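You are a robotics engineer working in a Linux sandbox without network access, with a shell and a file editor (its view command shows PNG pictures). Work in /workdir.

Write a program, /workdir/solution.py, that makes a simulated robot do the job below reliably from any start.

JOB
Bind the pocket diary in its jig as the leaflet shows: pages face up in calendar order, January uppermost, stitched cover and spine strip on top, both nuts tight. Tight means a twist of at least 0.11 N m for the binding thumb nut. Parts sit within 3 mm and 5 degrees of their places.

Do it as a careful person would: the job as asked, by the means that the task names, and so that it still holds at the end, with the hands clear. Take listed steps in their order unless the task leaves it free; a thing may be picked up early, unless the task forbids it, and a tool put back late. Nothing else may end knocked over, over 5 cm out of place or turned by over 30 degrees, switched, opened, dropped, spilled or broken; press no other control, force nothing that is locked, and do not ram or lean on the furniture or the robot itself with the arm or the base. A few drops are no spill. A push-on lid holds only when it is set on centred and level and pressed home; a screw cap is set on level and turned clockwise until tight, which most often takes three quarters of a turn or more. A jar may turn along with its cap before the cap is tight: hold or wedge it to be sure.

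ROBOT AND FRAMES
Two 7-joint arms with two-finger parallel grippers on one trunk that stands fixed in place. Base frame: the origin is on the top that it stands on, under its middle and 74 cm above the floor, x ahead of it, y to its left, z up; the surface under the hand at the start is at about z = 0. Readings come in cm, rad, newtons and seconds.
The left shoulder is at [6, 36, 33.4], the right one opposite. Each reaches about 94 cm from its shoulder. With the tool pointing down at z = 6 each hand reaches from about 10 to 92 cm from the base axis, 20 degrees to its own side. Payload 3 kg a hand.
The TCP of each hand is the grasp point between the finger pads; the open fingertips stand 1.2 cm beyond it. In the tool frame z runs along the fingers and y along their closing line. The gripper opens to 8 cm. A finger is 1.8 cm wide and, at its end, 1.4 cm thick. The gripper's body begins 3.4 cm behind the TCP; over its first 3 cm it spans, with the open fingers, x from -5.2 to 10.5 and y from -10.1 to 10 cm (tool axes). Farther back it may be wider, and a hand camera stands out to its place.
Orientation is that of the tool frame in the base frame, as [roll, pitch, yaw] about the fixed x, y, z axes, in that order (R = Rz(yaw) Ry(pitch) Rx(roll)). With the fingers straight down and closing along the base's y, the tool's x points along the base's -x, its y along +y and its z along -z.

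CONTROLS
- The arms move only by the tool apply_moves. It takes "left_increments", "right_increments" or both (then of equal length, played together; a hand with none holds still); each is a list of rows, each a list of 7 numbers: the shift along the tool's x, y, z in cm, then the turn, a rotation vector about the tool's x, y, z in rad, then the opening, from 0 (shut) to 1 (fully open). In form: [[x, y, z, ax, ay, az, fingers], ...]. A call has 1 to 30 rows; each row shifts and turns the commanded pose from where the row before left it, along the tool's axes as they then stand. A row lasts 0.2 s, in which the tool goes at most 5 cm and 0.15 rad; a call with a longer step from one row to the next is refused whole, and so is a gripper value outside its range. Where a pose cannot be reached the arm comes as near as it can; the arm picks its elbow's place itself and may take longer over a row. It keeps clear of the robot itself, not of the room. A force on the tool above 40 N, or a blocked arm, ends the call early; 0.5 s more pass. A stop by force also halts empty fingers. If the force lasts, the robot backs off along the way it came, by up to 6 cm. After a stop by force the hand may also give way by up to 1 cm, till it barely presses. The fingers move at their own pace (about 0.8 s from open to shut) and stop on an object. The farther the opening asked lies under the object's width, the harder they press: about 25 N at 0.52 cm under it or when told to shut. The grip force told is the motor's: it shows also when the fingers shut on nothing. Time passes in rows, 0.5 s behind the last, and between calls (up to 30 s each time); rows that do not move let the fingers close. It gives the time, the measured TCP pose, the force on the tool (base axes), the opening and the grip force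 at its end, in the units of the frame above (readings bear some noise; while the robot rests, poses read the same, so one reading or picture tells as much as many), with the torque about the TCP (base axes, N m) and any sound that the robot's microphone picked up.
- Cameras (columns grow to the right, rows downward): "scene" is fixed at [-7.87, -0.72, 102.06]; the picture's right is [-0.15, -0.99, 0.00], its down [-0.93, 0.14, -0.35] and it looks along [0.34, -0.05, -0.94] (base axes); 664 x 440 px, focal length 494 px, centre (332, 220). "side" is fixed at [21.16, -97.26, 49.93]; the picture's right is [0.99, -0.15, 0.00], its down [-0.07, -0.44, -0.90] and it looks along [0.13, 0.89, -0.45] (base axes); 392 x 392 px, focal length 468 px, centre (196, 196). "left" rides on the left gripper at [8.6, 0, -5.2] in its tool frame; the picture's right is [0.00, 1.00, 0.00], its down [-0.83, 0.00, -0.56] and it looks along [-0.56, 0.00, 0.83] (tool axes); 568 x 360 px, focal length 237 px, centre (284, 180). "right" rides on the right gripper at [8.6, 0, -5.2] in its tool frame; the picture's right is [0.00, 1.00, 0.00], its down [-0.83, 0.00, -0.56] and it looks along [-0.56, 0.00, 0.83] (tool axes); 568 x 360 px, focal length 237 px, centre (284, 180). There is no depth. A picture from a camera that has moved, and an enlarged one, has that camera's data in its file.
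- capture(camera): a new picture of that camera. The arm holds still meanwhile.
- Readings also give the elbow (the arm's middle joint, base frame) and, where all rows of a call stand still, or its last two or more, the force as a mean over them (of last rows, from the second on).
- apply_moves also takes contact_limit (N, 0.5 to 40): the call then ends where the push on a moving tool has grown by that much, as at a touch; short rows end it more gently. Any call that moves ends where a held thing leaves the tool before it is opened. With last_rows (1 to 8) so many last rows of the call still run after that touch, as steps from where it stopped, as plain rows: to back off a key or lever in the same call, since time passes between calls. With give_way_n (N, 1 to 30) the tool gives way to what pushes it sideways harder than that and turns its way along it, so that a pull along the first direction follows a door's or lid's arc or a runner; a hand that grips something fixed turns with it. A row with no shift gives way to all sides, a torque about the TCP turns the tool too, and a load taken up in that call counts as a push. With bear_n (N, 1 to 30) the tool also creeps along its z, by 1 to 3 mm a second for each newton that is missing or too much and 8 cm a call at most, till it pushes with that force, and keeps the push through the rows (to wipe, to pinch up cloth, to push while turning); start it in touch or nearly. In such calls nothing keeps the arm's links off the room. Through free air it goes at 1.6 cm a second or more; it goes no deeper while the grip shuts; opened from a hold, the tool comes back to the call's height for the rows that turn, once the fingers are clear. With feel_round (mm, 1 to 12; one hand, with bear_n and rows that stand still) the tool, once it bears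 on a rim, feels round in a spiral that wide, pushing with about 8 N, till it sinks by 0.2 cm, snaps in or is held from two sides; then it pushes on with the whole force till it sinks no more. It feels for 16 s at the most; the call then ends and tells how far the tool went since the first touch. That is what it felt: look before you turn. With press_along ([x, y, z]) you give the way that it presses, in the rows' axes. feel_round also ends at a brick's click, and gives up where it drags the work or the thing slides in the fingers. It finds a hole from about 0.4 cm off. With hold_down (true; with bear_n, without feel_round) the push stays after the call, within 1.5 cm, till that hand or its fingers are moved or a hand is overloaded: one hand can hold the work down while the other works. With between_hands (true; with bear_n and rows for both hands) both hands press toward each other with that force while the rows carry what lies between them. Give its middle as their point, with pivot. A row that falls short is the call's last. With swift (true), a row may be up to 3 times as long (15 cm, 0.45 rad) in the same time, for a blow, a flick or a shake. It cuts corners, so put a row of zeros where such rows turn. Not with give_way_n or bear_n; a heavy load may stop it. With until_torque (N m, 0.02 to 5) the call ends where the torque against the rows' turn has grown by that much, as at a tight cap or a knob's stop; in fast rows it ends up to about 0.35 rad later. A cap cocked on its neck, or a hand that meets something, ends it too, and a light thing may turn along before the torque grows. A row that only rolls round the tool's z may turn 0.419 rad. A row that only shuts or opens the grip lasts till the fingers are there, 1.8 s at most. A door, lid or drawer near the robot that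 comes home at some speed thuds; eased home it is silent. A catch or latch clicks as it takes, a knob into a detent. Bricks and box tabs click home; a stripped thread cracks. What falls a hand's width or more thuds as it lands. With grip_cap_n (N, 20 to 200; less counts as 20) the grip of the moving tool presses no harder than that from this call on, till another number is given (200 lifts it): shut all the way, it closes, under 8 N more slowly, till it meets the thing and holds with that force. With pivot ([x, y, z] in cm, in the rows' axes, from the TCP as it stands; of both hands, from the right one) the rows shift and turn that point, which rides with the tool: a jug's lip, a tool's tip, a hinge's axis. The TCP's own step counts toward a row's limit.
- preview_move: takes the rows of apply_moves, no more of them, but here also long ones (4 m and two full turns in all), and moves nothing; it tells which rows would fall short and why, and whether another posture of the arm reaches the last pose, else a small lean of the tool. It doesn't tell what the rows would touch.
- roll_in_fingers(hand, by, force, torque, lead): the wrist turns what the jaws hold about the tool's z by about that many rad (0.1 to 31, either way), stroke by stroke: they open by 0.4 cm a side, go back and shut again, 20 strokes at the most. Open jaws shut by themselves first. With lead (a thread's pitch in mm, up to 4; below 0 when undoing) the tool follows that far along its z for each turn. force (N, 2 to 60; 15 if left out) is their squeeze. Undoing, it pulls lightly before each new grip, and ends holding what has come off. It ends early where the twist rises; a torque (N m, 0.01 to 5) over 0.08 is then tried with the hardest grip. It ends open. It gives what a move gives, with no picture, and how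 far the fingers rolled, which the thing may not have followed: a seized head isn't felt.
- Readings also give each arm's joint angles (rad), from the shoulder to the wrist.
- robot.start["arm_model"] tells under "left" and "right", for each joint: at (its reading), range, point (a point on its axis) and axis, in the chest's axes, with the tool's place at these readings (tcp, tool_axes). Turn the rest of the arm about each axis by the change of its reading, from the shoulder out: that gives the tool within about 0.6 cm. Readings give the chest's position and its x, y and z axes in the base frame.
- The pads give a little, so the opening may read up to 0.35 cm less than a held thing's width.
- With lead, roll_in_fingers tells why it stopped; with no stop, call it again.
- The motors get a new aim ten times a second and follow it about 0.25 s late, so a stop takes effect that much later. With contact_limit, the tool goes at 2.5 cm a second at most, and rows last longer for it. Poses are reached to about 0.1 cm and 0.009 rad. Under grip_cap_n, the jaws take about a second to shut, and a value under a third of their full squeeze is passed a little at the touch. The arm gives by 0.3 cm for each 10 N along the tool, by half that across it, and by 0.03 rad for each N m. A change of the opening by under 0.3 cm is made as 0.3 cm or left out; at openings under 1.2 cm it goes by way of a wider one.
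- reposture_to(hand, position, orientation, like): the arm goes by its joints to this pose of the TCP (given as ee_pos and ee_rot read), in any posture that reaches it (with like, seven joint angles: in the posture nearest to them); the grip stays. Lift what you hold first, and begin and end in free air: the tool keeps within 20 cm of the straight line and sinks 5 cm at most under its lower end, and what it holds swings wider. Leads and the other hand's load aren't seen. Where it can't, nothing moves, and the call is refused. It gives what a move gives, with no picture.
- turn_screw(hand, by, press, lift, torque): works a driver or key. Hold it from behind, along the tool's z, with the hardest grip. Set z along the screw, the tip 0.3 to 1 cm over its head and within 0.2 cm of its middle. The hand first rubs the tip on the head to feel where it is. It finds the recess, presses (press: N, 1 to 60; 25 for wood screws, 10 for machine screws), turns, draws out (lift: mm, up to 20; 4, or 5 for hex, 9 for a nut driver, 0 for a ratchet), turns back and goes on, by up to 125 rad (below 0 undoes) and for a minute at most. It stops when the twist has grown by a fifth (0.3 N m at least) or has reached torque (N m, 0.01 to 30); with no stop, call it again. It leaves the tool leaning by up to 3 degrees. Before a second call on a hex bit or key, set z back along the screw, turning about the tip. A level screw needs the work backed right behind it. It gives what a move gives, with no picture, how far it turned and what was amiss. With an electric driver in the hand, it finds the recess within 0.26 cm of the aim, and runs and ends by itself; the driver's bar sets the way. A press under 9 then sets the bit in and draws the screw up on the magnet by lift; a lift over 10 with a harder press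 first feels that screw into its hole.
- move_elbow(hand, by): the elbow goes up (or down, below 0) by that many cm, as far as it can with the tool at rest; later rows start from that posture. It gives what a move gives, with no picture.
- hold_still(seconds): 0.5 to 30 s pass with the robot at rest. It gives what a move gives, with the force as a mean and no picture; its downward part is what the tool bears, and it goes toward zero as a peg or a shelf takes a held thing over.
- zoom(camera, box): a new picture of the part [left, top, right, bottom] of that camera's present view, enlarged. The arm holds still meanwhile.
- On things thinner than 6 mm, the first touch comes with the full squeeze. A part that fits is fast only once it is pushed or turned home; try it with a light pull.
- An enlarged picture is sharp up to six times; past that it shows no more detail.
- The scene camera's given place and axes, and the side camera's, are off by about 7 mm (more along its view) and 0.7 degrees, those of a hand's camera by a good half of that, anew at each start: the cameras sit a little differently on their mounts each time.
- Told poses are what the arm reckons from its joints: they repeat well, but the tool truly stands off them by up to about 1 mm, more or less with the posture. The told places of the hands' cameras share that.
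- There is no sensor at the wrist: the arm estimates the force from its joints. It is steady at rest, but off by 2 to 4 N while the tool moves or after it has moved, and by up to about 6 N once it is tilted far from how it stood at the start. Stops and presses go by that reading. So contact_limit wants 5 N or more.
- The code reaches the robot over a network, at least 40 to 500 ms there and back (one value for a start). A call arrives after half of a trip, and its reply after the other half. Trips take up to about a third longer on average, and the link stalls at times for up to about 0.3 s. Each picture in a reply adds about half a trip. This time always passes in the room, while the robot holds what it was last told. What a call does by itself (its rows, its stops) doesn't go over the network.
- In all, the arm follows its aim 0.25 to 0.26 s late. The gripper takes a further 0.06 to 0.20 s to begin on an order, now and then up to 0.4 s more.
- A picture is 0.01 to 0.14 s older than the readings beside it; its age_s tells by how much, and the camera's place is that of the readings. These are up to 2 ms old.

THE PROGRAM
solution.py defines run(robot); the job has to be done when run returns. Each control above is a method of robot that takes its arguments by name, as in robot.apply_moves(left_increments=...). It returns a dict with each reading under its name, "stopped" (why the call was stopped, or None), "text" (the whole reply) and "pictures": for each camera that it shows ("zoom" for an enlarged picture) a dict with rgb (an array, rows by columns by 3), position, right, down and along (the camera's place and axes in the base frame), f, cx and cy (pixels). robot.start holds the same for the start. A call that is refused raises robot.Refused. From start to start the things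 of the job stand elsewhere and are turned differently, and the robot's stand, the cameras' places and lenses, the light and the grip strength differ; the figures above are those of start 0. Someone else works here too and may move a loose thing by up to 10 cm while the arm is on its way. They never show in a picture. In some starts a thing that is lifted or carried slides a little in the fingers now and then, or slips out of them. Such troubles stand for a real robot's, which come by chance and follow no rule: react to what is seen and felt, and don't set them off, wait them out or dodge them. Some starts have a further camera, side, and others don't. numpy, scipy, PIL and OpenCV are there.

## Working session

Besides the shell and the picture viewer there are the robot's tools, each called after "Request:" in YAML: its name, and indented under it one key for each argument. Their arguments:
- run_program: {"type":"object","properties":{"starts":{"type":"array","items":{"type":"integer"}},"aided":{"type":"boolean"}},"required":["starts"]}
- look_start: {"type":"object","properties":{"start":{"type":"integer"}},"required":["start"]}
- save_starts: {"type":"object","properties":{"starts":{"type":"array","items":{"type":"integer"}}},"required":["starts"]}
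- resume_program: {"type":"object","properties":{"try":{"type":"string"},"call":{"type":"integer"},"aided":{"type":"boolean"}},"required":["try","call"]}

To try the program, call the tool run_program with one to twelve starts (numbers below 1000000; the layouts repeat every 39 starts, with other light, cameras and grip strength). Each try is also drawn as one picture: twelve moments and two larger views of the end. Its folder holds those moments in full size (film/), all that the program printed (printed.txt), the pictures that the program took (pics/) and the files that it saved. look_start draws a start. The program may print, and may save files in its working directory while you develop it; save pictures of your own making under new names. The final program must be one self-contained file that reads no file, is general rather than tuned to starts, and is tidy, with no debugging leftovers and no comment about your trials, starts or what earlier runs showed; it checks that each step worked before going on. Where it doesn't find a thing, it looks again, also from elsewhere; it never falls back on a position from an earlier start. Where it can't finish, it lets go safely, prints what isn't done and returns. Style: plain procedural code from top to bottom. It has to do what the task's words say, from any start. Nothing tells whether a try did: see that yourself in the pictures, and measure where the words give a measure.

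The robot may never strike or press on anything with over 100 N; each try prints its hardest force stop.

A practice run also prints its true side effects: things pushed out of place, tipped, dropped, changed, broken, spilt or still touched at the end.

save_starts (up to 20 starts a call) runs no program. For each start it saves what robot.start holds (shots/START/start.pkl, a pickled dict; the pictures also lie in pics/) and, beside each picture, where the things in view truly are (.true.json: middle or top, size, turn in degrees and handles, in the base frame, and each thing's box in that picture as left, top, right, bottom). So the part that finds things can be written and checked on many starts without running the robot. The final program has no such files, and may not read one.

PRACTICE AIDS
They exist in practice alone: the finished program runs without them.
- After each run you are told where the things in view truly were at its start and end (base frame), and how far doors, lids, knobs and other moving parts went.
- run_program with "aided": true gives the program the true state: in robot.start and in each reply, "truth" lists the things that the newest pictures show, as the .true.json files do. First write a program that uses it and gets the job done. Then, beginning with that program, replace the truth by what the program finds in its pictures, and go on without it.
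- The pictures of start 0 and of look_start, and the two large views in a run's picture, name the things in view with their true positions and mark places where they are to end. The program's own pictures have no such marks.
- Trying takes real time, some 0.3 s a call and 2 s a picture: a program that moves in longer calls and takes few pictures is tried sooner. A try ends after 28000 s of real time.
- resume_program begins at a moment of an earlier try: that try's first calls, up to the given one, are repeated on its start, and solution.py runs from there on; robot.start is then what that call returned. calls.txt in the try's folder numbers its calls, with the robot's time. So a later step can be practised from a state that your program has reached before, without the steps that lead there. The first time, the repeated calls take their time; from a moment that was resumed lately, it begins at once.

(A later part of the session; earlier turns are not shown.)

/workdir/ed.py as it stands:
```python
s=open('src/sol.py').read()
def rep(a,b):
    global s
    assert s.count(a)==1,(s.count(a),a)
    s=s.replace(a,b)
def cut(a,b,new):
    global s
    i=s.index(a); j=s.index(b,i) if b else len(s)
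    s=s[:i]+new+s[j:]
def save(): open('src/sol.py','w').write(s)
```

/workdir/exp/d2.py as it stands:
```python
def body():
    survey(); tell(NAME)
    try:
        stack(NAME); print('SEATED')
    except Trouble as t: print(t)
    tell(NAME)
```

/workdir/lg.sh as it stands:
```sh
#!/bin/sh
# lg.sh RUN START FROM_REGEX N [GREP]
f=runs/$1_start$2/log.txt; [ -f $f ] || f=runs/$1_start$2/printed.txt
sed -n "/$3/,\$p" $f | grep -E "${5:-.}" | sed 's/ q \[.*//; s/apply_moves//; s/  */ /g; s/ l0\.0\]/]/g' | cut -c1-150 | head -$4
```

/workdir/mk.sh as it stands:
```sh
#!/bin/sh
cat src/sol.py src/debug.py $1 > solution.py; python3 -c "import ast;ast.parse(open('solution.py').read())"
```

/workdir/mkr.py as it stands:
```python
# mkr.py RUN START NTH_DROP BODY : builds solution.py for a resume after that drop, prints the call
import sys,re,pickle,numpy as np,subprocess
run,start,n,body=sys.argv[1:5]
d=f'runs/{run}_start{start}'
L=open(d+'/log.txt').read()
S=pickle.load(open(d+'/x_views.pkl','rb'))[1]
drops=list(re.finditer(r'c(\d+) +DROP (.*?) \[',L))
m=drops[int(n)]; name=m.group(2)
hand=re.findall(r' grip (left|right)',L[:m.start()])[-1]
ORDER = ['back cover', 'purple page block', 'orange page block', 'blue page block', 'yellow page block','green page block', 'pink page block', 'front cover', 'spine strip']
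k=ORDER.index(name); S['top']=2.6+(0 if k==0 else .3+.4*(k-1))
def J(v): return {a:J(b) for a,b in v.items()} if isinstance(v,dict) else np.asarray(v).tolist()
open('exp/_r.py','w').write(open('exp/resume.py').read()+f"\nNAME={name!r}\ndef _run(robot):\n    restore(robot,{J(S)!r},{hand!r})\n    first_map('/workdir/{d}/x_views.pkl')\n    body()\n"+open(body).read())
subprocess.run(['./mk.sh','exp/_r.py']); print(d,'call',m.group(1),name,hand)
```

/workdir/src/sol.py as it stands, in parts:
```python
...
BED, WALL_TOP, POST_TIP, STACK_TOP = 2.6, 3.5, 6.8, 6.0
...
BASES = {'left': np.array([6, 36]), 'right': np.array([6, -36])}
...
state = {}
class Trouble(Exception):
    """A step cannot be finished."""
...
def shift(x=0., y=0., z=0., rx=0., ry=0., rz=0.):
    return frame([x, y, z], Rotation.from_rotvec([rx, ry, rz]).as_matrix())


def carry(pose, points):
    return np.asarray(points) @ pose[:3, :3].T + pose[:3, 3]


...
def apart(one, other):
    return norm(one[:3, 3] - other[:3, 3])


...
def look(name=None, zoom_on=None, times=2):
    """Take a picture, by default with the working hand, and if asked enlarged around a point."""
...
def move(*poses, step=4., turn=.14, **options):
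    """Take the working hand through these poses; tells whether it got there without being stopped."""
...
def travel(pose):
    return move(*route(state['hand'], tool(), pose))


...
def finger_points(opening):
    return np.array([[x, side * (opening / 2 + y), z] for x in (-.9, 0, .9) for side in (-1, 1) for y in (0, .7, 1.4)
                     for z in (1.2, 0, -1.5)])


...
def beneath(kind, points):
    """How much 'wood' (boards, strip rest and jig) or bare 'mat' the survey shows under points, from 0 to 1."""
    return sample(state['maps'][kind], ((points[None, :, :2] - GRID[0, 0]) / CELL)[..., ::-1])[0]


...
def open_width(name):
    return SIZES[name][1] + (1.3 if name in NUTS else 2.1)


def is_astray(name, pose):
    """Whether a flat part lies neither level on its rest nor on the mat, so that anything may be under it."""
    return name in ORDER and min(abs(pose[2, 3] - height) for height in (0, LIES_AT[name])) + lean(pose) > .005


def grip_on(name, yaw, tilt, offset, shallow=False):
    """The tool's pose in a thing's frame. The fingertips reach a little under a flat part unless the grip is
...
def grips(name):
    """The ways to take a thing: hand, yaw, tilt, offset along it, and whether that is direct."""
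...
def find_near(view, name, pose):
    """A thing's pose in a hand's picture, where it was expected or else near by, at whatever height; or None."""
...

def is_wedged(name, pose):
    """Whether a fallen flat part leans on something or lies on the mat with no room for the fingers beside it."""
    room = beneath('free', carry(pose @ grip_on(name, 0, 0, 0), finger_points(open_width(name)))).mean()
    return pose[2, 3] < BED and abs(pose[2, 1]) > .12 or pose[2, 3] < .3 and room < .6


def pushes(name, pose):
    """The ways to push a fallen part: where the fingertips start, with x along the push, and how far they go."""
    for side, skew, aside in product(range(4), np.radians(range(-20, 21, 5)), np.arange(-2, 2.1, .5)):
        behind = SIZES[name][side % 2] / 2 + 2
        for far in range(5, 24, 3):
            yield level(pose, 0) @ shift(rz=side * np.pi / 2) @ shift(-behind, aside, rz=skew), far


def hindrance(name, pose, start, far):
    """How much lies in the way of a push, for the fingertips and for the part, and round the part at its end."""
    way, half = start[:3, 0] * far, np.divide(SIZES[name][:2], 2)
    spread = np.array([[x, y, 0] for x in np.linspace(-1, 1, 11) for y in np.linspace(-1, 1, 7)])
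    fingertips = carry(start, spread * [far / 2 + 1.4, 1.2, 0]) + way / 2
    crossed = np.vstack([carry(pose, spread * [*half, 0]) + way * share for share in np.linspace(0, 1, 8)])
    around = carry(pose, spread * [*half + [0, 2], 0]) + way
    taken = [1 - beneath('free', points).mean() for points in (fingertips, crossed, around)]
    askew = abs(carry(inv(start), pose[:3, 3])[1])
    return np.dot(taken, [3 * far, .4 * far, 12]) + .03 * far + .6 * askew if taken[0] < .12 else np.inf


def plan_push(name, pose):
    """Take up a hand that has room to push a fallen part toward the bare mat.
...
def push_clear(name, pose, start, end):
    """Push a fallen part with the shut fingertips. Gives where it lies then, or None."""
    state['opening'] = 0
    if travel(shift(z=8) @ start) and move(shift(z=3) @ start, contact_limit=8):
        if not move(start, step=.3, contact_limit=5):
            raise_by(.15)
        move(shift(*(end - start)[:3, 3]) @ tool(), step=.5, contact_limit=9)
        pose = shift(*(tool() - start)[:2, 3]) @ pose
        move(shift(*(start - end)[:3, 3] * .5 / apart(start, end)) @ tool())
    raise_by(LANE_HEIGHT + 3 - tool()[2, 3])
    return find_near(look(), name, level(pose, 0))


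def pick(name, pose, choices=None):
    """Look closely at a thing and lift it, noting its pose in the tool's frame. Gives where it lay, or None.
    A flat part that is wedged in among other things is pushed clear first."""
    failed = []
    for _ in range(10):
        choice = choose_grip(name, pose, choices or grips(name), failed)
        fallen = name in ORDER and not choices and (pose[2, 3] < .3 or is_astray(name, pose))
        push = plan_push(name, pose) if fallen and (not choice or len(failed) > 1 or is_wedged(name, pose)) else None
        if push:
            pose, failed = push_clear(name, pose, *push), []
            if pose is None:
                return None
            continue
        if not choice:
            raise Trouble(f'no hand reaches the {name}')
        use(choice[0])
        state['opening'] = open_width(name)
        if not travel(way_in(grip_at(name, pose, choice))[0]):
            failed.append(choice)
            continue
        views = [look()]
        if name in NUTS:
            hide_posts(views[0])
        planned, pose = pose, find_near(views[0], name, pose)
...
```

Request:
run_program:
  starts: [245,246,247,248,249,250,251,252,253,254,255,256]
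  aided: true

```text
start 245: the program ran to its end; ended at 777 s after 437 calls; force stops 0; side effects: none; picture: runs/067_start245/film.png
truly, at the start (base frame, cm): back cover middle [43.4, 22.9, 4.1], turned -78.0 degrees; purple page block middle [23.2, -18.7, 2.2], turned -88.0 degrees; orange page block middle [28.0, 28.8, 2.2], turned -78.0 degrees; blue page block middle [36.7, -9.3, 2.2], turned -88.0 degrees; yellow page block middle [29.9, 20.0, 2.2], turned -78.0 degrees; green page block middle [37.0, -18.3, 2.2], turned -88.0 degrees; pink page block middle [41.5, 31.7, 2.2], turned -78.0 degrees; stitched front cover middle [22.9, -9.7, 2.2], turned -88.0 degrees; spine strip middle [47.8, -29.4, 1.8], turned -72.0 degrees; binding thumb nut middle [21.6, -27.0, 0.6], turned 117.0 degrees; binding thumb nut middle [44.6, 0.3, 0.6], turned -95.0 degrees; leaflet middle [63.1, 12.0, 13.3], turned -93.0 degrees; gathering board middle [35.7, 25.8, 1.0], turned -78.0 degrees
truly, at the end (base frame, cm): back cover middle [31.6, 4.9, 4.7], turned -90.0 degrees; purple page block middle [31.6, 5.0, 3.1], turned -90.0 degrees; orange page block middle [31.7, 5.0, 3.5], turned -90.0 degrees; blue page block middle [31.7, 5.0, 3.9], turned -90.0 degrees; yellow page block middle [31.7, 5.0, 4.3], turned -89.0 degrees; green page block middle [31.6, 5.0, 4.7], turned -90.0 degrees; pink page block middle [31.6, 5.0, 5.1], turned -90.0 degrees; stitched front cover middle [31.7, 4.9, 5.4], turned -90.0 degrees; spine strip middle [31.7, 6.8, 5.8], turned -90.0 degrees; binding thumb nut middle [21.6, -27.0, 0.6], turned 117.0 degrees; binding thumb nut middle [44.6, 0.3, 0.6], turned -95.0 degrees

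SystemError: stacked

start 246: the program ran to its end; ended at 165 s after 87 calls; force stops 0; side effects: none; picture: runs/067_start246/film.png
truly, at the start (base frame, cm): back cover middle [39.5, 20.1, 4.1], turned -94.0 degrees; purple page block middle [29.6, -18.3, 2.2], turned -81.0 degrees; orange page block middle [26.5, 30.2, 2.2], turned -94.0 degrees; blue page block middle [41.8, -7.2, 2.2], turned -81.0 degrees; yellow page block middle [25.8, 21.2, 2.2], turned -94.0 degrees; green page block middle [43.3, -16.1, 2.2], turned -81.0 degrees; pink page block middle [40.2, 29.1, 2.2], turned -94.0 degrees; stitched front cover middle [28.2, -9.5, 2.2], turned -81.0 degrees; spine strip middle [36.6, -28.0, 1.8], turned -90.0 degrees; binding thumb nut middle [37.3, -36.6, 0.6], turned -30.0 degrees; binding thumb nut middle [16.6, -24.8, 0.6], turned -51.0 degrees; leaflet middle [62.7, 4.1, 13.3], turned -89.0 degrees; gathering board middle [33.0, 25.1, 1.0], turned -94.0 degrees; gathering board middle [35.7, -12.8, 1.0], turned -81.0 degrees
truly, at the end (base frame, cm): back cover middle [34.9, 15.5, 2.8], turned 85.0 degrees; purple page block middle [29.6, -18.3, 2.2], turned -81.0 degrees; orange page block middle [26.5, 30.2, 2.2], turned -94.0 degrees; blue page block middle [41.8, -7.2, 2.2], turned -81.0 degrees; yellow page block middle [25.8, 21.2, 2.2], turned -94.0 degrees; green page block middle [43.3, -16.1, 2.2], turned -81.0 degrees; pink page block middle [40.2, 29.1, 2.2], turned -94.0 degrees; stitched front cover middle [28.2, -9.5, 2.2], turned -81.0 degrees; spine strip middle [36.6, -28.0, 1.8], turned -90.0 degrees; binding thumb nut middle [37.3, -36.6, 0.6], turned -30.0 degrees; binding thumb nut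 middle [16.6, -24.8, 0.6], turned -51.0 degrees
Not finished: no hand reaches the back cover.

start 247: the program ran to its end; ended at 126 s after 59 calls; force stops 0; side effects: none; picture: runs/067_start247/film.png
truly, at the start (base frame, cm): back cover middle [26.2, 9.1, 4.1], turned -92.0 degrees; purple page block middle [29.2, -28.5, 2.2], turned -90.0 degrees; orange page block middle [12.8, 18.6, 2.2], turned -92.0 degrees; blue page block middle [43.0, -19.5, 2.2], turned -90.0 degrees; yellow page block middle [12.4, 9.6, 2.2], turned -92.0 degrees; green page block middle [43.0, -28.5, 2.2], turned -90.0 degrees; pink page block middle [26.6, 18.1, 2.2], turned -92.0 degrees; stitched front cover middle [29.2, -19.6, 2.2], turned -90.0 degrees; spine strip middle [45.5, -39.7, 1.8], turned -69.0 degrees; binding thumb nut middle [4.7, -19.7, 0.6], turned 108.0 degrees; binding thumb nut middle [18.7, -1.9, 0.6], turned 83.0 degrees; leaflet middle [64.3, -8.3, 13.3], turned -91.0 degrees; gathering board middle [36.1, -24.1, 1.0], turned -90.0 degrees; gathering board middle [19.5, 13.8, 1.0], turned -92.0 degrees; strip rest middle [40.8, -41.4, 0.8], turned -69.0 degrees
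truly, at the end (base frame, cm): back cover middle [28.6, 3.7, 2.9], turned -92.0 degrees; purple page block middle [29.2, -28.5, 2.2], turned -90.0 degrees; orange page block middle [12.8, 18.6, 2.2], turned -92.0 degrees; blue page block middle [43.0, -19.5, 2.2], turned -90.0 degrees; yellow page block middle [12.4, 9.6, 2.2], turned -92.0 degrees; green page block middle [43.0, -28.5, 2.2], turned -90.0 degrees; pink page block middle [26.6, 18.1, 2.2], turned -92.0 degrees; stitched front cover middle [29.2, -19.6, 2.2], turned -90.0 degrees; spine strip middle [45.5, -39.7, 1.8], turned -69.0 degrees; binding thumb nut middle [4.7, -19.7, 0.6], turned 108.0 degrees; binding thumb nut middle [18.7, -1.9, 0.6], turned 83.0 degrees
Not finished: no hand reaches the back cover.

start 248: the program ran to its end; ended at 1425 s after 633 calls; force stops 0; side effects: none; picture: runs/067_start248/film.png
truly, at the start (base frame, cm): back cover middle [24.9, 15.0, 4.1], turned -83.0 degrees; purple page block middle [23.1, -23.0, 2.2], turned -88.0 degrees; orange page block middle [10.1, 22.3, 2.2], turned -83.0 degrees; blue page block middle [36.7, -13.6, 2.2], turned -88.0 degrees; yellow page block middle [11.2, 13.3, 2.2], turned -83.0 degrees; green page block middle [36.9, -22.6, 2.2], turned -88.0 degrees; pink page block middle [23.7, 24.0, 2.2], turned -83.0 degrees; stitched front cover middle [22.9, -14.1, 2.2], turned -88.0 degrees; spine strip middle [32.9, -33.4, 1.8], turned -83.0 degrees; binding thumb nut middle [8.7, -19.7, 0.6], turned 39.0 degrees; binding thumb nut middle [11.2, -24.1, 0.6], turned 80.0 degrees; leaflet middle [58.2, -10.3, 13.3], turned -91.0 degrees; gathering board middle [29.9, -18.4, 1.0], turned -88.0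 degrees; strip rest middle [27.9, -34.0, 0.8], turned -83.0 degrees
truly, at the end (base frame, cm): back cover middle [26.6, 0.0, 4.7], turned -90.0 degrees; purple page block middle [26.6, 0.0, 3.1], turned -90.0 degrees; orange page block middle [26.6, 0.0, 3.5], turned -90.0 degrees; blue page block middle [26.6, 0.0, 3.9], turned -90.0 degrees; yellow page block middle [26.6, 0.0, 4.3], turned -90.0 degrees; green page block middle [26.6, 0.0, 4.7], turned -90.0 degrees; pink page block middle [26.6, 0.0, 5.1], turned -90.0 degrees; stitched front cover middle [26.6, 0.0, 5.4], turned -90.0 degrees; spine strip middle [26.6, 1.9, 5.8], turned -90.0 degrees; binding thumb nut middle [8.7, -19.7, 0.6], turned 39.0 degrees; binding thumb nut middle [11.2, -24.1, 0.6], turned 80.0 degrees

SystemError: stacked

start 249: the program ran to its end; ended at 963 s after 408 calls; force stops 0; side effects: none; picture: runs/067_start249/film.png
truly, at the start (base frame, cm): back cover middle [37.5, 20.9, 4.1], turned -83.0 degrees; purple page block middle [18.9, -18.4, 2.2], turned -84.0 degrees; orange page block middle [22.7, 28.2, 2.2], turned -83.0 degrees; blue page block middle [31.6, -7.9, 2.2], turned -84.0 degrees; yellow page block middle [23.8, 19.3, 2.2], turned -83.0 degrees; green page block middle [32.6, -16.9, 2.2], turned -84.0 degrees; pink page block middle [36.4, 29.8, 2.2], turned -83.0 degrees; stitched front cover middle [17.9, -9.5, 2.2], turned -84.0 degrees; spine strip middle [34.7, -28.8, 1.8], turned -94.0 degrees; binding thumb nut middle [40.3, -35.2, 0.6], turned -166.0 degrees; binding thumb nut middle [20.3, 2.0, 0.6], turned 10.0 degrees; leaflet middle [62.1, -5.2, 13.3], turned -99.0 degrees; gathering board middle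 [30.1, 24.5, 1.0], turned -83.0 degrees; gathering board middle [25.3, -13.2, 1.0], turned -84.0 degrees
truly, at the end (base frame, cm): back cover middle [31.6, 5.0, 4.7], turned -90.0 degrees; purple page block middle [31.6, 5.0, 3.1], turned -90.0 degrees; orange page block middle [31.6, 5.0, 3.5], turned -90.0 degrees; blue page block middle [31.6, 5.0, 3.9], turned -90.0 degrees; yellow page block middle [31.6, 5.0, 4.3], turned -90.0 degrees; green page block middle [32.2, -12.2, 1.7], turned -85.0 degrees; pink page block middle [36.4, 29.8, 2.2], turned -83.0 degrees; stitched front cover middle [17.7, -9.6, 2.2], turned -85.0 degrees; spine strip middle [34.7, -28.8, 1.8], turned -94.0 degrees; binding thumb nut middle [40.3, -35.2, 0.6], turned -166.0 degrees; binding thumb nut middle [20.3, 2.0, 0.6], turned 10.0 degrees; gathering board middle [24.9, -13.5, 1.0], turned -85.0 degrees; strip rest middle [29.8, -28.5, 0.8], turned -94.0 degrees; leaflet middle [62.1, -5.2, 13.3], turned -99.0 degrees; gathering board middle [30.1, 24.5, 1.0], turned -83.0 degrees
^
SystemError: misses

start 250: the program ran to its end; ended at 265 s after 136 calls; force stops 0; side effects: none; picture: runs/067_start250/film.png
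truly, at the start (base frame, cm): back cover middle [37.9, 24.6, 4.1], turned -118.0 degrees; purple page block middle [13.6, -9.1, 2.2], turned -103.0 degrees; orange page block middle [29.9, 39.1, 2.2], turned -118.0 degrees; blue page block middle [29.1, -3.5, 2.2], turned -103.0 degrees; yellow page block middle [25.8, 31.1, 2.2], turned -118.0 degrees; green page block middle [27.0, -12.2, 2.2], turned -103.0 degrees; pink page block middle [42.2, 32.6, 2.2], turned -118.0 degrees; stitched front cover middle [15.6, -0.4, 2.2], turned -103.0 degrees; spine strip middle [35.9, -22.5, 1.8], turned -89.0 degrees; binding thumb nut middle [41.1, -5.1, 0.6], turned 12.0 degrees; binding thumb nut middle [26.8, -30.3, 0.6], turned -137.0 degrees; leaflet middle [61.6, 2.3, 13.3], turned -88.0 degrees; gathering board middle [33.9, 31.8, 1.0], turned -118.0 degrees; cotton reel middle [67.6, -40.0, 2.8], turned -90.0 degrees
truly, at the end (base frame, cm): back cover middle [16.3, 27.0, 2.1], turned -133.0 degrees; purple page block middle [13.6, -9.1, 2.2], turned -103.0 degrees; orange page block middle [27.7, 42.4, 2.2], turned -129.0 degrees; blue page block middle [29.1, -3.5, 2.2], turned -103.0 degrees; yellow page block middle [22.1, 35.4, 2.2], turned -128.0 degrees; green page block middle [27.0, -12.2, 2.2], turned -103.0 degrees; pink page block middle [38.5, 33.8, 2.2], turned -128.0 degrees; stitched front cover middle [15.6, -0.4, 2.2], turned -103.0 degrees; spine strip middle [35.9, -22.5, 1.8], turned -89.0 degrees; binding thumb nut middle [41.1, -5.1, 0.6], turned 12.0 degrees; binding thumb nut middle [26.8, -30.3, 0.6], turned -137.0 degrees
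Not finished: no hand reaches the back cover.

start 251: the program ran to its end; ended at 1445 s after 651 calls; force stops 0; side effects: none; picture: runs/067_start251/film.png
truly, at the start (base frame, cm): back cover middle [27.1, 12.6, 4.1], turned -82.0 degrees; purple page block middle [22.7, -21.6, 2.2], turned -93.0 degrees; orange page block middle [12.2, 19.7, 2.2], turned -82.0 degrees; blue page block middle [37.0, -13.3, 2.2], turned -93.0 degrees; yellow page block middle [13.4, 10.8, 2.2], turned -82.0 degrees; green page block middle [36.5, -22.3, 2.2], turned -93.0 degrees; pink page block middle [25.9, 21.6, 2.2], turned -82.0 degrees; stitched front cover middle [23.2, -12.6, 2.2], turned -93.0 degrees; spine strip middle [31.7, -34.6, 1.8], turned -96.0 degrees; binding thumb nut middle [13.4, -2.5, 0.6], turned -5.0 degrees; binding thumb nut middle [34.4, -44.9, 0.6], turned -47.0 degrees; leaflet middle [61.7, -1.0, 13.3], turned -88.0 degrees; cotton reel middle [67.6, -50.0, 2.8], turned -90.0 degrees; cotton reel middle [62.6, -57.0, 2.8], turned -90.0 degrees; gathering board middle [29.9, -17.5, 1.0], turned -93.0 degrees; strip rest middle [26.7, -34.1, 0.8], turned -96.0 degrees
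truly, at the end (base frame, cm): back cover middle [31.6, 0.0, 4.7], turned -90.0 degrees; purple page block middle [31.6, 0.0, 3.1], turned -90.0 degrees; orange page block middle [31.6, -0.1, 3.5], turned -90.0 degrees; blue page block middle [31.6, -0.1, 3.9], turned -90.0 degrees; yellow page block middle [31.7, -0.1, 4.3], turned -90.0 degrees; green page block middle [31.6, 0.0, 4.7], turned -90.0 degrees; pink page block middle [31.7, 0.0, 5.1], turned -90.0 degrees; stitched front cover middle [31.6, -0.1, 5.4], turned -90.0 degrees; spine strip middle [31.7, 1.9, 5.8], turned -90.0 degrees; binding thumb nut middle [13.4, -2.5, 0.6], turned -5.0 degrees; binding thumb nut middle [34.4, -44.9, 0.6], turned -47.0 degrees

SystemError: stacked

start 252: the program ran to its end; ended at 483 s after 265 calls; force stops 1, the hardest at 40 N; side effects: none; picture: runs/067_start252/film.png
truly, at the start (base frame, cm): back cover middle [36.7, 22.5, 4.1], turned -88.0 degrees; purple page block middle [25.1, -10.8, 2.2], turned -90.0 degrees; orange page block middle [22.5, 30.9, 2.2], turned -88.0 degrees; blue page block middle [39.0, -1.9, 2.2], turned -90.0 degrees; yellow page block middle [22.9, 21.9, 2.2], turned -88.0 degrees; green page block middle [38.9, -10.9, 2.2], turned -90.0 degrees; pink page block middle [36.3, 31.5, 2.2], turned -88.0 degrees; stitched front cover middle [25.2, -1.9, 2.2], turned -90.0 degrees; spine strip middle [28.9, -22.3, 1.8], turned -92.0 degrees; binding thumb nut middle [15.7, 13.6, 0.6], turned -107.0 degrees; binding thumb nut middle [20.1, -28.3, 0.6], turned -20.0 degrees; leaflet middle [61.8, 21.0, 13.3], turned -85.0 degrees; gathering board middle [32.0, -6.4, 1.0], turned -90.0 degrees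; gathering board middle [29.6, 26.7, 1.0], turned -88.0 degrees
truly, at the end (base frame, cm): back cover middle [31.6, 10.0, 4.7], turned -90.0 degrees; purple page block middle [31.5, 10.1, 3.1], turned -90.0 degrees; orange page block middle [31.6, 10.1, 3.5], turned -90.0 degrees; blue page block middle [35.0, 1.7, 1.8], turned -92.0 degrees; yellow page block middle [22.9, 21.9, 2.2], turned -88.0 degrees; green page block middle [38.6, -11.5, 2.2], turned -91.0 degrees; pink page block middle [36.3, 31.5, 2.2], turned -88.0 degrees; stitched front cover middle [23.8, -2.6, 2.2], turned -89.0 degrees; spine strip middle [28.9, -22.3, 1.8], turned -92.0 degrees; binding thumb nut middle [15.7, 13.6, 0.6], turned -107.0 degrees; binding thumb nut middle [20.1, -28.3, 0.6], turned -20.0 degrees; gathering board middle [31.7, -7.0, 1.0], turned -91.0 degrees; gathering board middle [29.6, 26.7, 1.0], turned -88.0 degrees; strip rest middle [23.9, -22.2, 0.8], turned -92.0 degrees; leaflet middle [61.8, 21.0, 13.3], turned -85.0 degrees
^
SystemError: misses

start 253: the program ran to its end; ended at 100 s after 59 calls; force stops 0; side effects: none; picture: runs/067_start253/film.png
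truly, at the start (base frame, cm): back cover middle [36.2, 21.0, 4.1], turned -95.0 degrees; purple page block middle [25.9, -15.8, 2.2], turned -94.0 degrees; orange page block middle [23.2, 31.1, 2.2], turned -95.0 degrees; blue page block middle [40.3, -7.8, 2.2], turned -94.0 degrees; yellow page block middle [22.5, 22.2, 2.2], turned -95.0 degrees; green page block middle [39.7, -16.8, 2.2], turned -94.0 degrees; pink page block middle [37.0, 30.0, 2.2], turned -95.0 degrees; stitched front cover middle [26.6, -6.9, 2.2], turned -94.0 degrees; spine strip middle [36.6, -30.3, 1.8], turned -99.0 degrees; binding thumb nut middle [26.6, -24.9, 0.9], turned 169.0 degrees; binding thumb nut middle [47.8, -24.1, 0.6], turned -100.0 degrees; leaflet middle [65.4, 8.5, 13.3], turned -90.0 degrees; gathering board middle [29.7, 26.0, 1.0], turned -95.0 degrees; gathering board middle [33.1, -11.8, 1.0], turned -94.0 degrees
truly, at the end (base frame, cm): back cover middle [35.1, 14.8, 3.0], turned -105.0 degrees; purple page block middle [25.9, -15.8, 2.2], turned -94.0 degrees; orange page block middle [23.2, 31.1, 2.2], turned -95.0 degrees; blue page block middle [40.3, -7.8, 2.2], turned -94.0 degrees; yellow page block middle [22.5, 22.2, 2.2], turned -95.0 degrees; green page block middle [39.7, -16.8, 2.2], turned -94.0 degrees; pink page block middle [37.0, 30.0, 2.2], turned -95.0 degrees; stitched front cover middle [26.6, -6.9, 2.2], turned -94.0 degrees; spine strip middle [36.6, -30.3, 1.8], turned -99.0 degrees; binding thumb nut middle [26.6, -24.9, 0.9], turned 169.0 degrees; binding thumb nut middle [47.8, -24.1, 0.6], turned -100.0 degrees
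Not finished: no hand reaches the back cover.

start 254: the program ran to its end; ended at 1311 s after 555 calls; force stops 2, the hardest at 40 N; side effects: none; picture: runs/067_start254/film.png
truly, at the start (base frame, cm): back cover middle [39.7, 19.2, 4.1], turned -82.0 degrees; purple page block middle [20.5, -14.7, 2.2], turned -105.0 degrees; orange page block middle [24.8, 26.2, 2.2], turned -82.0 degrees; blue page block middle [36.1, -9.5, 2.2], turned -105.0 degrees; yellow page block middle [26.0, 17.3, 2.2], turned -82.0 degrees; green page block middle [33.8, -18.2, 2.2], turned -105.0 degrees; pink page block middle [38.4, 28.1, 2.2], turned -82.0 degrees; stitched front cover middle [22.8, -6.0, 2.2], turned -105.0 degrees; spine strip middle [36.6, -28.0, 1.8], turned -90.0 degrees; binding thumb nut middle [47.0, -32.7, 0.6], turned -107.0 degrees; binding thumb nut middle [6.2, -22.6, 0.6], turned 12.0 degrees; leaflet middle [62.9, 16.5, 13.3], turned -82.0 degrees; gathering board middle [32.2, 22.6, 1.0], turned -82.0 degrees; gathering board middle [28.3, -12.1, 1.0], turned -105.0 degrees; strip rest middle [31.6, -28.0, 0.8], turned -90.0 degrees
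truly, at the end (base frame, cm): back cover middle [31.6, 5.0, 4.7], turned -90.0 degrees; purple page block middle [31.5, 5.1, 3.1], turned -90.0 degrees; orange page block middle [31.6, 5.1, 3.5], turned -90.0 degrees; blue page block middle [31.6, 5.0, 3.9], turned -90.0 degrees; yellow page block middle [31.6, 5.0, 4.3], turned -89.0 degrees; green page block middle [26.6, -3.1, 1.1], turned -115.0 degrees; pink page block middle [38.5, 28.0, 2.2], turned -82.0 degrees; stitched front cover middle [22.0, -7.7, 2.2], turned -104.0 degrees; spine strip middle [36.6, -28.0, 1.8], turned -90.0 degrees; binding thumb nut middle [47.0, -32.7, 0.6], turned -107.0 degrees; binding thumb nut middle [6.2, -22.6, 0.6], turned 12.0 degrees; gathering board middle [28.0, -13.4, 1.0], turned -102.0 degrees; strip rest middle [31.6, -28.0, 0.8], turned -90.0 degrees; gathering board middle [32.2, 22.6, 1.0], turned -82.0 degrees; leaflet middle [62.9, 16.5, 13.3], turned -82.0 degrees
^
SystemError: misses

start 255: the program ran to its end; ended at 488 s after 212 calls; force stops 0; side effects: none; picture: runs/067_start255/film.png
truly, at the start (base frame, cm): back cover middle [29.5, 11.3, 4.1], turned -70.0 degrees; purple page block middle [25.8, -27.1, 2.2], turned -96.0 degrees; orange page block middle [13.4, 15.2, 2.2], turned -70.0 degrees; blue page block middle [40.5, -19.7, 2.2], turned -96.0 degrees; yellow page block middle [16.4, 6.7, 2.2], turned -70.0 degrees; green page block middle [39.5, -28.7, 2.2], turned -96.0 degrees; pink page block middle [26.4, 19.8, 2.2], turned -70.0 degrees; stitched front cover middle [26.8, -18.2, 2.2], turned -96.0 degrees; spine strip middle [35.8, -39.7, 1.8], turned -91.0 degrees; binding thumb nut middle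 [30.4, -48.6, 0.6], turned 173.0 degrees; binding thumb nut middle [29.1, -43.3, 0.9], turned 12.0 degrees; leaflet middle [59.6, -2.3, 13.3], turned -87.0 degrees; strip rest middle [30.8, -39.7, 0.8], turned -91.0 degrees; gathering board middle [33.1, -23.5, 1.0], turned -96.0 degrees; cotton reel middle [67.6, -55.0, 2.8], turned -90.0 degrees; cotton reel middle [62.6, -62.0, 2.8], turned -90.0 degrees
truly, at the end (base frame, cm): back cover middle [31.6, -5.0, 4.7], turned -90.0 degrees; purple page block middle [31.7, -5.0, 3.1], turned -90.0 degrees; orange page block middle [23.2, 14.2, 1.9], turned -71.0 degrees; blue page block middle [40.5, -19.7, 2.2], turned -96.0 degrees; yellow page block middle [16.4, 6.8, 2.2], turned -70.0 degrees; green page block middle [39.5, -28.7, 2.2], turned -96.0 degrees; pink page block middle [26.4, 19.9, 2.2], turned -70.0 degrees; stitched front cover middle [26.8, -18.2, 2.2], turned -96.0 degrees; spine strip middle [35.8, -39.7, 1.8], turned -91.0 degrees; binding thumb nut middle [30.4, -48.6, 0.6], turned 173.0 degrees; binding thumb nut middle [29.1, -43.3, 0.9], turned 12.0 degrees; gathering board middle [21.4, 13.3, 1.0], turned -70.0 degrees; gathering board middle [33.1, -23.5, 1.0], turned -96.0 degrees; leaflet middle [59.6, -2.3, 13.3], turned -87.0 degrees
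^
SystemError: misses

start 256: the program ran to its end; ended at 1602 s after 771 calls; force stops 1, the hardest at 40 N; side effects: none; picture: runs/067_start256/film.png
truly, at the start (base frame, cm): back cover middle [29.9, 9.8, 4.1], turned -84.0 degrees; purple page block middle [21.3, -27.3, 2.2], turned -88.0 degrees; orange page block middle [15.2, 17.3, 2.2], turned -84.0 degrees; blue page block middle [34.7, -17.8, 2.2], turned -88.0 degrees; yellow page block middle [16.1, 8.4, 2.2], turned -84.0 degrees; green page block middle [35.1, -26.8, 2.2], turned -88.0 degrees; pink page block middle [28.9, 18.8, 2.2], turned -84.0 degrees; stitched front cover middle [21.0, -18.4, 2.2], turned -88.0 degrees; spine strip middle [36.6, -38.0, 1.8], turned -90.0 degrees; binding thumb nut middle [38.2, -44.2, 0.6], turned 78.0 degrees; binding thumb nut middle [21.1, -50.5, 0.6], turned -42.0 degrees; leaflet middle [64.6, 1.2, 13.3], turned -91.0 degrees; strip rest middle [31.6, -38.0, 0.8], turned -90.0 degrees; gathering board middle [28.0, -22.6, 1.0], turned -88.0 degrees; cotton reel middle [67.6, -55.0, 2.8], turned -90.0 degrees; cotton reel middle [62.6, -62.0, 2.8], turned -90.0 degrees
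truly, at the end (base frame, cm): back cover middle [31.6, -5.0, 4.7], turned -90.0 degrees; purple page block middle [31.5, -5.0, 3.1], turned -90.0 degrees; orange page block middle [31.6, -4.9, 3.5], turned -89.0 degrees; blue page block middle [31.6, -4.9, 3.9], turned -90.0 degrees; yellow page block middle [31.6, -4.9, 4.3], turned -90.0 degrees; green page block middle [31.6, -4.9, 4.7], turned -90.0 degrees; pink page block middle [31.7, -4.9, 5.1], turned -90.0 degrees; stitched front cover middle [31.6, -5.0, 5.4], turned -90.0 degrees; spine strip middle [31.6, -3.1, 5.8], turned -90.0 degrees; binding thumb nut middle [38.2, -44.2, 0.6], turned 78.0 degrees; binding thumb nut middle [21.1, -50.5, 0.6], turned -42.0 degrees

SystemError: stacked
```

```bash
cd /workdir; for s in 245 246 247 248 249 250 251 252 253 254 255 256; do python3 - $s <<'EOF'
import sys,re
s=sys.argv[1]
L=open(f'runs/067_start{s}/log.txt').read()
parts=re.split(r'(?=\n\d+s c\d+ +DROP)',L)[1:]
for i,p in enumerate(parts):
    h=p.strip().split('\n')[0]
    h=re.sub(r'\[[^\]]*y-?\d[^\]]*\]','',h); h=re.sub(' +',' ',h).replace('page block','')
    print(s,i,h[h.index('c'):][:75],'| push',p.count('= push_clear'),'miss',p.count('close_on False'),'sd',p.count('= set_down'),'OK' if 'is_seated True' in p else 'FAIL')
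EOF
done
```

```text
245 0 c78 DROP purple  [ -1.22 -18.71] [2.3, 2.9] yaw 1.0 tilt 1 | push 0 miss 0 sd 0 OK
245 1 c130 DROP orange  [ 1.08 16.59] [2.4, 2.8] yaw 9.0 tilt 0 | push 0 miss 0 sd 0 OK
245 2 c180 DROP blue  [ 5.18 -14.11] [2.0, 2.4] yaw 2.0 tilt 0 | push 0 miss 0 sd 0 OK
245 3 c225 DROP yellow  [ 0.18 15.39] [2.0, 2.4] yaw 12.0 tilt 0 | push 0 miss 0 sd 0 OK
245 4 c269 DROP green  [ 3.58 -14.91] [2.0, 2.4] yaw 1.0 tilt 0 | push 0 miss 0 sd 0 OK
245 5 c312 DROP pink  [ 6.78 18.09] [2.0, 2.4] yaw 7.0 tilt 0 | push 0 miss 0 sd 0 OK
245 6 c357 DROP front cover [ -8.62 -14.71] [2.0, 2.3] yaw 2.0 tilt 0 | push 0 miss 0 sd 0 OK
245 7 c403 DROP spine strip [ 6.68 -13.81] [2.0, 2.4] yaw 7.0 tilt 0 | push 0 miss 0 sd 0 OK
246 0 c55 DROP back cover [ 3.37 10.52] [-0.2, 5.8] yaw 175.0 tilt 92 | push 0 miss 0 sd 0 FAIL
247 0 c55 DROP back cover [-3.02 8.7 ] [0.6, 5.2] yaw -2.0 tilt 4 | push 0 miss 0 sd 0 FAIL
248 0 c84 DROP purple  [ 7.74 -21.99] [2.4, 2.8] yaw 2.0 tilt 0 | push 0 miss 0 sd 1 OK
248 1 c151 DROP orange  [ 4.64 10.31] [0.0, 2.6] yaw -7.0 tilt 16 | push 1 miss 0 sd 0 OK
248 2 c212 DROP blue  [ 10.14 -13.79] [2.0, 2.4] yaw 2.0 tilt 0 | push 0 miss 0 sd 0 OK
248 3 c255 DROP yellow  [ 2.74 11.71] [0.0, 2.8] yaw 8.0 tilt 27 | push 1 miss 0 sd 0 OK
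248 4 c310 DROP green  [ 4.94 -9.19] [0.0, 2.8] yaw -7.0 tilt 26 | push 4 miss 2 sd 0 OK
248 5 c426 DROP pink  [0.84 9.71] [0.0, 1.2] yaw 7.0 tilt 8 | push 2 miss 1 sd 0 OK
248 6 c513 DROP front cover [ -3.66 -14.09] [2.0, 2.3] yaw 0.0 tilt 0 | push 0 miss 0 sd 0 OK
248 7 c556 DROP spine strip [ 1.44 -9.09] [0.0, 1.2] yaw 17.0 tilt 11 | push 3 miss 0 sd 0 OK
249 0 c81 DROP purple  [-1.04 -3.41] [3.2, 3.6] yaw 1.0 tilt 0 | push 0 miss 0 sd 0 OK
249 1 c131 DROP orange  [ 5.46 23.19] [2.4, 2.8] yaw 6.0 tilt 0 | push 0 miss 0 sd 0 OK
249 2 c176 DROP blue  [ 0.06 -1.71] [3.7, 4.1] yaw 1.0 tilt 0 | push 0 miss 0 sd 0 OK
249 3 c221 DROP yellow  [ 1.36 10.69] [0.0, 2.5] yaw 7.0 tilt 22 | push 2 miss 0 sd 0 OK
249 4 c293 DROP green  [ 0.96 -16.61] [0.6, 2.8] yaw 6.0 tilt 19 | push 0 miss 7 sd 0 FAIL
250 0 c55 DROP back cover [ 3.93 10.13] [0.0, 6.2] yaw -26.0 tilt 23 | push 6 miss 1 sd 0 FAIL
251 0 c83 DROP purple  [ -3.71 -10.1 ] [2.3, 2.8] yaw -1.0 tilt 1 | push 0 miss 0 sd 1 OK
251 1 c169 DROP orange  [2.99 6.8 ] [2.0, 3.9] yaw -29.0 tilt 9 | push 0 miss 0 sd 0 OK
251 2 c224 DROP blue  [ 4.59 -11.5 ] [2.0, 2.4] yaw -3.0 tilt 0 | push 0 miss 0 sd 0 OK
251 3 c270 DROP yellow  [-2.31 7.5 ] [0.6, 1.6] yaw 6.0 tilt 5 | push 2 miss 2 sd 0 OK
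251 4 c366 DROP green  [ 1.79 -8.5 ] [0.0, 3.2] yaw 0.0 tilt 31 | push 2 miss 0 sd 0 OK
251 5 c439 DROP pink  [-3.11 8.6 ] [0.0, 3.0] yaw 1.0 tilt 28 | push 3 miss 0 sd 0 OK
251 6 c525 DROP front cover [ -4.71 -12.7 ] [2.0, 2.3] yaw -4.0 tilt 0 | push 0 miss 0 sd 0 OK
251 7 c574 DROP spine strip [-0.31 -8.1 ] [0.0, 0.4] yaw -2.0 tilt 0 | push 3 miss 1 sd 0 OK
252 0 c81 DROP purple  [ -3.4 -12.54] [2.3, 2.7] yaw 0.0 tilt 0 | push 0 miss 0 sd 0 OK
252 1 c125 DROP orange  [ 5.3 20.56] [2.4, 2.8] yaw 2.0 tilt 0 | push 0 miss 0 sd 0 OK
252 2 c178 DROP blue  [ 4.5 -7.44] [1.0, 2.5] yaw 0.0 tilt 11 | push 1 miss 7 sd 0 FAIL
253 0 c55 DROP back cover [3.54 9.84] [0.0, 6.0] yaw -15.0 tilt 21 | push 0 miss 0 sd 0 FAIL
254 0 c55 DROP back cover [5.87 8.46] [0.0, 6.1] yaw 1.0 tilt 22 | push 2 miss 1 sd 0 OK
254 1 c138 DROP purple  [ -2.43 -18.24] [2.3, 2.9] yaw -14.0 tilt 1 | push 0 miss 0 sd 0 OK
254 2 c191 DROP orange  [-1.63 11.66] [2.4, 2.8] yaw 4.0 tilt 0 | push 0 miss 0 sd 0 OK
254 3 c233 DROP blue  [ 4.57 -14.24] [2.0, 2.4] yaw -14.0 tilt 0 | push 0 miss 0 sd 0 OK
254 4 c278 DROP yellow  [-0.13 6.66] [0.0, 3.6] yaw 8.0 tilt 36 | push 3 miss 0 sd 0 OK
254 5 c388 DROP green  [ 0.77 -5.84] [0.0, 3.7] yaw -2.0 tilt 38 | push 7 miss 7 sd 0 FAIL
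255 0 c85 DROP purple  [ -2.24 -12.24] [2.3, 2.7] yaw -4.0 tilt 0 | push 0 miss 0 sd 0 OK
255 1 c130 DROP orange  [-8.34 19.16] [0.6, 3.3] yaw 19.0 tilt 25 | push 0 miss 7 sd 0 FAIL
256 0 c55 DROP back cover [-1.04 9.39] [0.0, 6.0] yaw 6.0 tilt 21 | push 2 miss 2 sd 0 OK
256 1 c144 DROP purple  [ 0.76 -22.41] [2.4, 2.8] yaw 2.0 tilt 0 | push 0 miss 0 sd 0 OK
256 2 c190 DROP orange  [-1.54 6.89] [0.0, 2.0] yaw -6.0 tilt 14 | push 7 miss 0 sd 0 OK
256 3 c327 DROP blue  [ 3.16 -12.81] [2.0, 2.4] yaw 2.0 tilt 0 | push 0 miss 0 sd 0 OK
256 4 c369 DROP yellow  [-2.14 8.49] [0.6, 1.4] yaw 4.0 tilt 4 | push 2 miss 2 sd 0 OK
256 5 c457 DROP green  [ 1.76 -9.11] [0.0, 2.8] yaw 2.0 tilt 27 | push 2 miss 0 sd 0 OK
256 6 c529 DROP pink  [-0.94 7.69] [0.0, 1.7] yaw 3.0 tilt 12 | push 2 miss 0 sd 0 OK
256 7 c596 DROP front cover [ -7.24 -13.31] [2.0, 2.3] yaw 2.0 tilt 0 | push 0 miss 0 sd 0 OK
256 8 c642 DROP spine strip [ 0.86 -5.41] [1.0, 1.4] yaw -6.0 tilt 0 | push 5 miss 2 sd 1 OK
```

```bash
cd /workdir && for s in 252 254 256; do grep -n -B3 -A1 -E "40 N|force on the tool (rose|exceed|was)|overload" runs/067_start$s/log.txt | sed 's/ q \[.*//; s/apply_moves//; s/  */ /g' | cut -c1-190 | head -12; echo; done; ./lg.sh 067 253 DROP 12;  ./lg.sh 067 247 DROP 12; cat t50.py | head -30
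```

```text
88s c55 DROP back cover [33.27 10.26 10.57 y-1.9 l0.1] [3.54 9.84] [0.0, 6.0] yaw -15.0 tilt 21
90s c57 refine (v17) jig ([31.56 4.96 0.01 y-0.2],0.97) d [ 0. -0. 0.01] 
90s c57 refine (v17) back c ([31.56 4.96 2.61 y-0.2],0.00) d [-0. 0. -0.] T[35.1, 14.8] z0.0 y-15 l21
90s c57 = is_seated False
90s c57 fetch back cover
90s c57 spot v1 back c [13.00 56.50 2.00 y72.0] T[35.1, 14.8] z0.0 y-15 l21
90s c57 pick back cover [13.00 56.50 2.00 y72.0] None
90s c57 grip None previews 11
100s c59 real 110 {'n': 17, 't0': 1798173236, 'depth': 0, 'calls': 59, '': 25, 't_apply_moves': 41, 'reposture_to': 6, 't_reposture_to': 22, 'capture'
112s c55 DROP back cover [31.74 -5.10 10.29 y0.4 l0.3] [-3.02 8.7 ] [0.6, 5.2] yaw -2.0 tilt 4
112s c56 refine (v17) jig ([31.62 -4.99 -0.00 y-0.1],0.79) d [ 0. 0.01 -0. ] 
112s c56 refine (v17) back c ([31.62 -4.99 2.60 y-0.1],0.00) d [-0. -0. -0.] T[28.6, 3.7] z0.6 y-2 l4
112s c56 = is_seated False
112s c56 fetch back cover
112s c56 spot v1 back c None 
112s c56 survey
125s c59 = survey v18
125s c59 spot v18 back c [28.50 3.50 2.00 y-6.0] T[28.6, 3.7] z0.6 y-2 l4
125s c59 pick back cover [28.50 3.50 2.00 y-6.0] None
125s c59 grip None previews 11
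125s c59 real 123 {'n': 18, 't0': 1798173201, 'depth': 0, 'calls': 59, '': 24, 't_apply_moves': 48, 'reposture_to': 6, 't_reposture_to': 29, 'capture'
import re,glob,sys,time
exec(open('rv.py').read().split("if __name__")[0])
state['handled']=ORDER
def cases():
    for run,s in [(60,s) for s in range(233,245)]+[(59,229)]:
        L=open(f'runs/{run:03d}_start{s}/log.txt').read(); V=load_run(run,s)
        for m in re.finditer(r'DROP (.*?) \[|held thing left',L):
            name=m.group(1) or 'orange page block'; rest=L[m.end():]
            e=re.search(r'close_on|stack ',rest); rest=rest[:e.start()] if e else rest
            for g in list(re.finditer(r'spot v(\d+) .{6} \[(\S+) (\S+) (\S+) y(\S+) l\S+\] T\[(\S+), (\S+)\] z(\S+) y(\S+) l(\d+)',rest))[:4]:
                v=V[int(g.group(1))]
                if v['name']=='scene': continue
                t=[t for t in v['truth'] if name in t['name']][0]
                k=v['n']+1
                v2=V[k] if k<=V.n and V[k]['name']==v['name'] and apart(V[k]['tool'],v['tool'])<7 else None
                yield s,name,v,v2,P(*map(float,g.groups()[1:5])),t
def err(name,pose,t):
    if pose is None: return 'None'
    c=carry(pose,[0,0,SIZES[name][2]/2 if name!='back cover' else 2.1])
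    return 'd%.2f l%.0f'%(norm(c-t['centre']),np.degrees(lean(pose)))
if __name__=='__main__':
  for s,name,v,v2,guess,t in cases():
    t0=time.time(); p=locate([v],name,guess); dt=time.time()-t0
    sh=refine([v],name,p,np.zeros(6),(3,))[1] if p is not None else 0
    p2=locate([v,v2],name,p) if v2 is not None and p is not None else None
    print(s,name[:6],v['n'],'true l',t['tilt'],'|',err(name,p,t),'%.2f'%sh,'|',err(name,p2,t) if v2 is not None else '','%.1fs'%dt)
```

```bash
cd /workdir && for s in 252 254 256; do grep -n -E " ! " runs/067_start$s/log.txt | grep -v -E "touch|reposture" | sed 's/ q \[.*//; s/apply_moves//; s/  */ /g' | cut -c1-220 | head -5; echo; done
```

```text
275:459s c254 ! stopped in row 1 (left hand): the force on the too [38.52, 2.53, 3.27] F [0.2, 1.5, -1.2] w 0.0 q 

78:202s c102 ! stopped in row 15 (left hand): the force on the to [45.75, 6.38, 1.26] F [0.5, -1.5, -1.8] w 7.92 q 
346:662s c321 ! stopped in row 16 (left hand): the force on the to [46.88, 12.02, 1.25] F [2.6, -2.1, -1.7] w 7.61 q 
353:672s c327 ! stopped in row 4 (left hand): the held thing left [37.87, 9.69, 10.68] F [1.1, -1.3, -0.9] w 0.0 q 
470:920s c423 ! left hand out of reach, approached as far as the arm can: row 4 (row 4: joint 1 at its end (1 is at the shoulder); short by 0.9 cm and 0.0 rad) [20.84, -0.21, 12.51] F [2.0, -1.4, -1.1] w 0.0
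505:983s c444 ! left hand out of reach, approached as far as the arm can: row 7 (row 7: the arm would meet the robot's body; short by 1.0 cm and 0.122 rad) [31.23, 2.45, 14.29] F [0.6, -1.7, -2.6] w 0.0

218:430s c216 ! stopped in row 10 (left hand): the force on the to [35.45, 3.45, 1.23] F [-1.5, 0.0, -0.3] w 0.0 q 
239:458s c231 ! stopped in row 6 (left hand): the held thing left [31.68, -4.98, 10.91] F [0.4, -1.1, -1.4] w 0.23 q 
438:746s c366 ! heard: thud [31.46, -5.04, 10.28] F [0.9, 0.0, -0.2] w 7.62 q 
618:1098s c526 ! heard: thud [31.51, -5.05, 10.4] F [0.5, 1.2, 1.7] w 7.62 q 
757:1318s c639 ! heard: thud [31.42, -3.16, 10.53] F [2.4, 0.5, 1.5] w 3.6 q 
```

```bash
cd /workdir && cat > /tmp/e.py <<'EOF'
exec(open('ed.py').read())
cut('def is_wedged(', 'def pushes(', '''def is_wedged(name, pose, failed):
    """Whether a fallen flat part leans on something, lies on the mat with no room for the fingers beside it,
    or has escaped several grips."""
    room = beneath('free', carry(pose @ grip_on(name, 0, 0, 0), finger_points(open_width(name)))).mean()
    on_mat, leaning = pose[2, 3] < .3, pose[2, 3] < BED and abs(pose[2, 1]) > .12
    return leaning or on_mat and room < .6 or (on_mat or is_astray(name, pose)) and len(failed) > 1


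''')
rep('''    askew = abs(carry(inv(start), pose[:3, 3])[1])
    return np.dot(taken, [3 * far, .4 * far, 12]) + .03 * far + .6 * askew if taken[0] < .12 else np.inf
''','''    if taken[0] > .12:
        return np.inf
    askew = abs(carry(inv(start), pose[:3, 3])[1])
    cramped = max(0, *[26 - norm((pose[:3, 3] + way)[:2] - base) for base in BASES.values()])
    return np.dot(taken, [3 * far, .4 * far, 12]) + .03 * far + .6 * askew + .5 * cramped
''')
rep('''    """How much lies in the way of a push, for the fingertips and for the part, and round the part at its end."""''',
'''    """How much lies in the way of a push, for the fingertips and for the part, and hems the part in at its end."""''')
rep('''    """Push a fallen part with the shut fingertips. Gives where it lies then, or None."""
    state['opening'] = 0
    if travel(shift(z=8) @ start) and move(shift(z=3) @ start, contact_limit=8):
''','''    """Push a fallen part with the shut fingertips, if it lies as expected. Gives where it lies then, or None."""
    state['opening'] = 0
    arrived = travel(shift(z=8) @ start)
    seen = find_near(look(), name, pose)
    if seen is None or apart(seen, pose) > 1.5:
        return seen
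    if arrived and move(shift(z=3) @ start, contact_limit=8):
''')
rep('''        fallen = name in ORDER and not choices and (pose[2, 3] < .3 or is_astray(name, pose))
        push = plan_push(name, pose) if fallen and (not choice or len(failed) > 1 or is_wedged(name, pose)) else None
        if push:
            pose, failed = push_clear(name, pose, *push), []
            if pose is None:
                return None
            continue
        if not choice:
            raise Trouble(f'no hand reaches the {name}')
''','''        stuck = name in ORDER and not choices and (not choice or is_wedged(name, pose, failed))
        push = plan_push(name, pose) if stuck else None
        if push:
            pose, failed = push_clear(name, pose, *push), []
            if pose is None:
                return None
            continue
        if not choice:
            return None
''')
save()
EOF
python3 /tmp/e.py; python3 mkr.py 067 253 0 exp/d2.py
```

```text
runs/067_start253 call 55 back cover left
```

Request:
resume_program:
  try: "067_start253"
  call: 55
  aided: true

```text
start 253: the program ran to its end; ended at 225 s after 72 calls; force stops 0; side effects: none; picture: runs/068_start253/film.png
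truly, at the start (base frame, cm): back cover middle [36.2, 21.0, 4.1], turned -95.0 degrees; purple page block middle [25.9, -15.8, 2.2], turned -94.0 degrees; orange page block middle [23.2, 31.1, 2.2], turned -95.0 degrees; blue page block middle [40.3, -7.8, 2.2], turned -94.0 degrees; yellow page block middle [22.5, 22.2, 2.2], turned -95.0 degrees; green page block middle [39.7, -16.8, 2.2], turned -94.0 degrees; pink page block middle [37.0, 30.0, 2.2], turned -95.0 degrees; stitched front cover middle [26.6, -6.9, 2.2], turned -94.0 degrees; spine strip middle [36.6, -30.3, 1.8], turned -99.0 degrees; binding thumb nut middle [26.6, -24.9, 0.9], turned 169.0 degrees; binding thumb nut middle [47.8, -24.1, 0.6], turned -100.0 degrees; leaflet middle [65.4, 8.5, 13.3], turned -90.0 degrees; gathering board middle [29.7, 26.0, 1.0], turned -95.0 degrees; gathering board middle [33.1, -11.8, 1.0], turned -94.0 degrees
truly, at the end (base frame, cm): back cover middle [31.6, 5.0, 4.7], turned -90.0 degrees; purple page block middle [25.9, -15.8, 2.2], turned -94.0 degrees; orange page block middle [23.2, 31.1, 2.2], turned -95.0 degrees; blue page block middle [40.3, -7.8, 2.2], turned -94.0 degrees; yellow page block middle [22.5, 22.2, 2.2], turned -95.0 degrees; green page block middle [39.7, -16.8, 2.2], turned -94.0 degrees; pink page block middle [37.0, 30.0, 2.2], turned -95.0 degrees; stitched front cover middle [26.6, -6.9, 2.2], turned -94.0 degrees; spine strip middle [36.6, -30.3, 1.8], turned -99.0 degrees; binding thumb nut middle [26.6, -24.9, 0.9], turned 169.0 degrees; binding thumb nut middle [47.8, -24.1, 0.6], turned -100.0 degrees; gathering board middle [33.1, -11.8, 1.0], turned -94.0 degrees; gathering board middle [29.7, 26.0, 1.0], turned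 -95.0 degrees; leaflet middle [65.4, 8.5, 13.3], turned -90.0 degrees; strip rest middle [31.7, -29.5, 0.8], turned -99.0 degrees
TRUE back cover [35.1, 14.8, 3.0] [0.0, 6.0] yaw -15.0 tilt 21
SEATED
TRUE back cover [31.6, 5.0, 4.7] [2.6, 6.8] yaw 0.0 tilt 0
```

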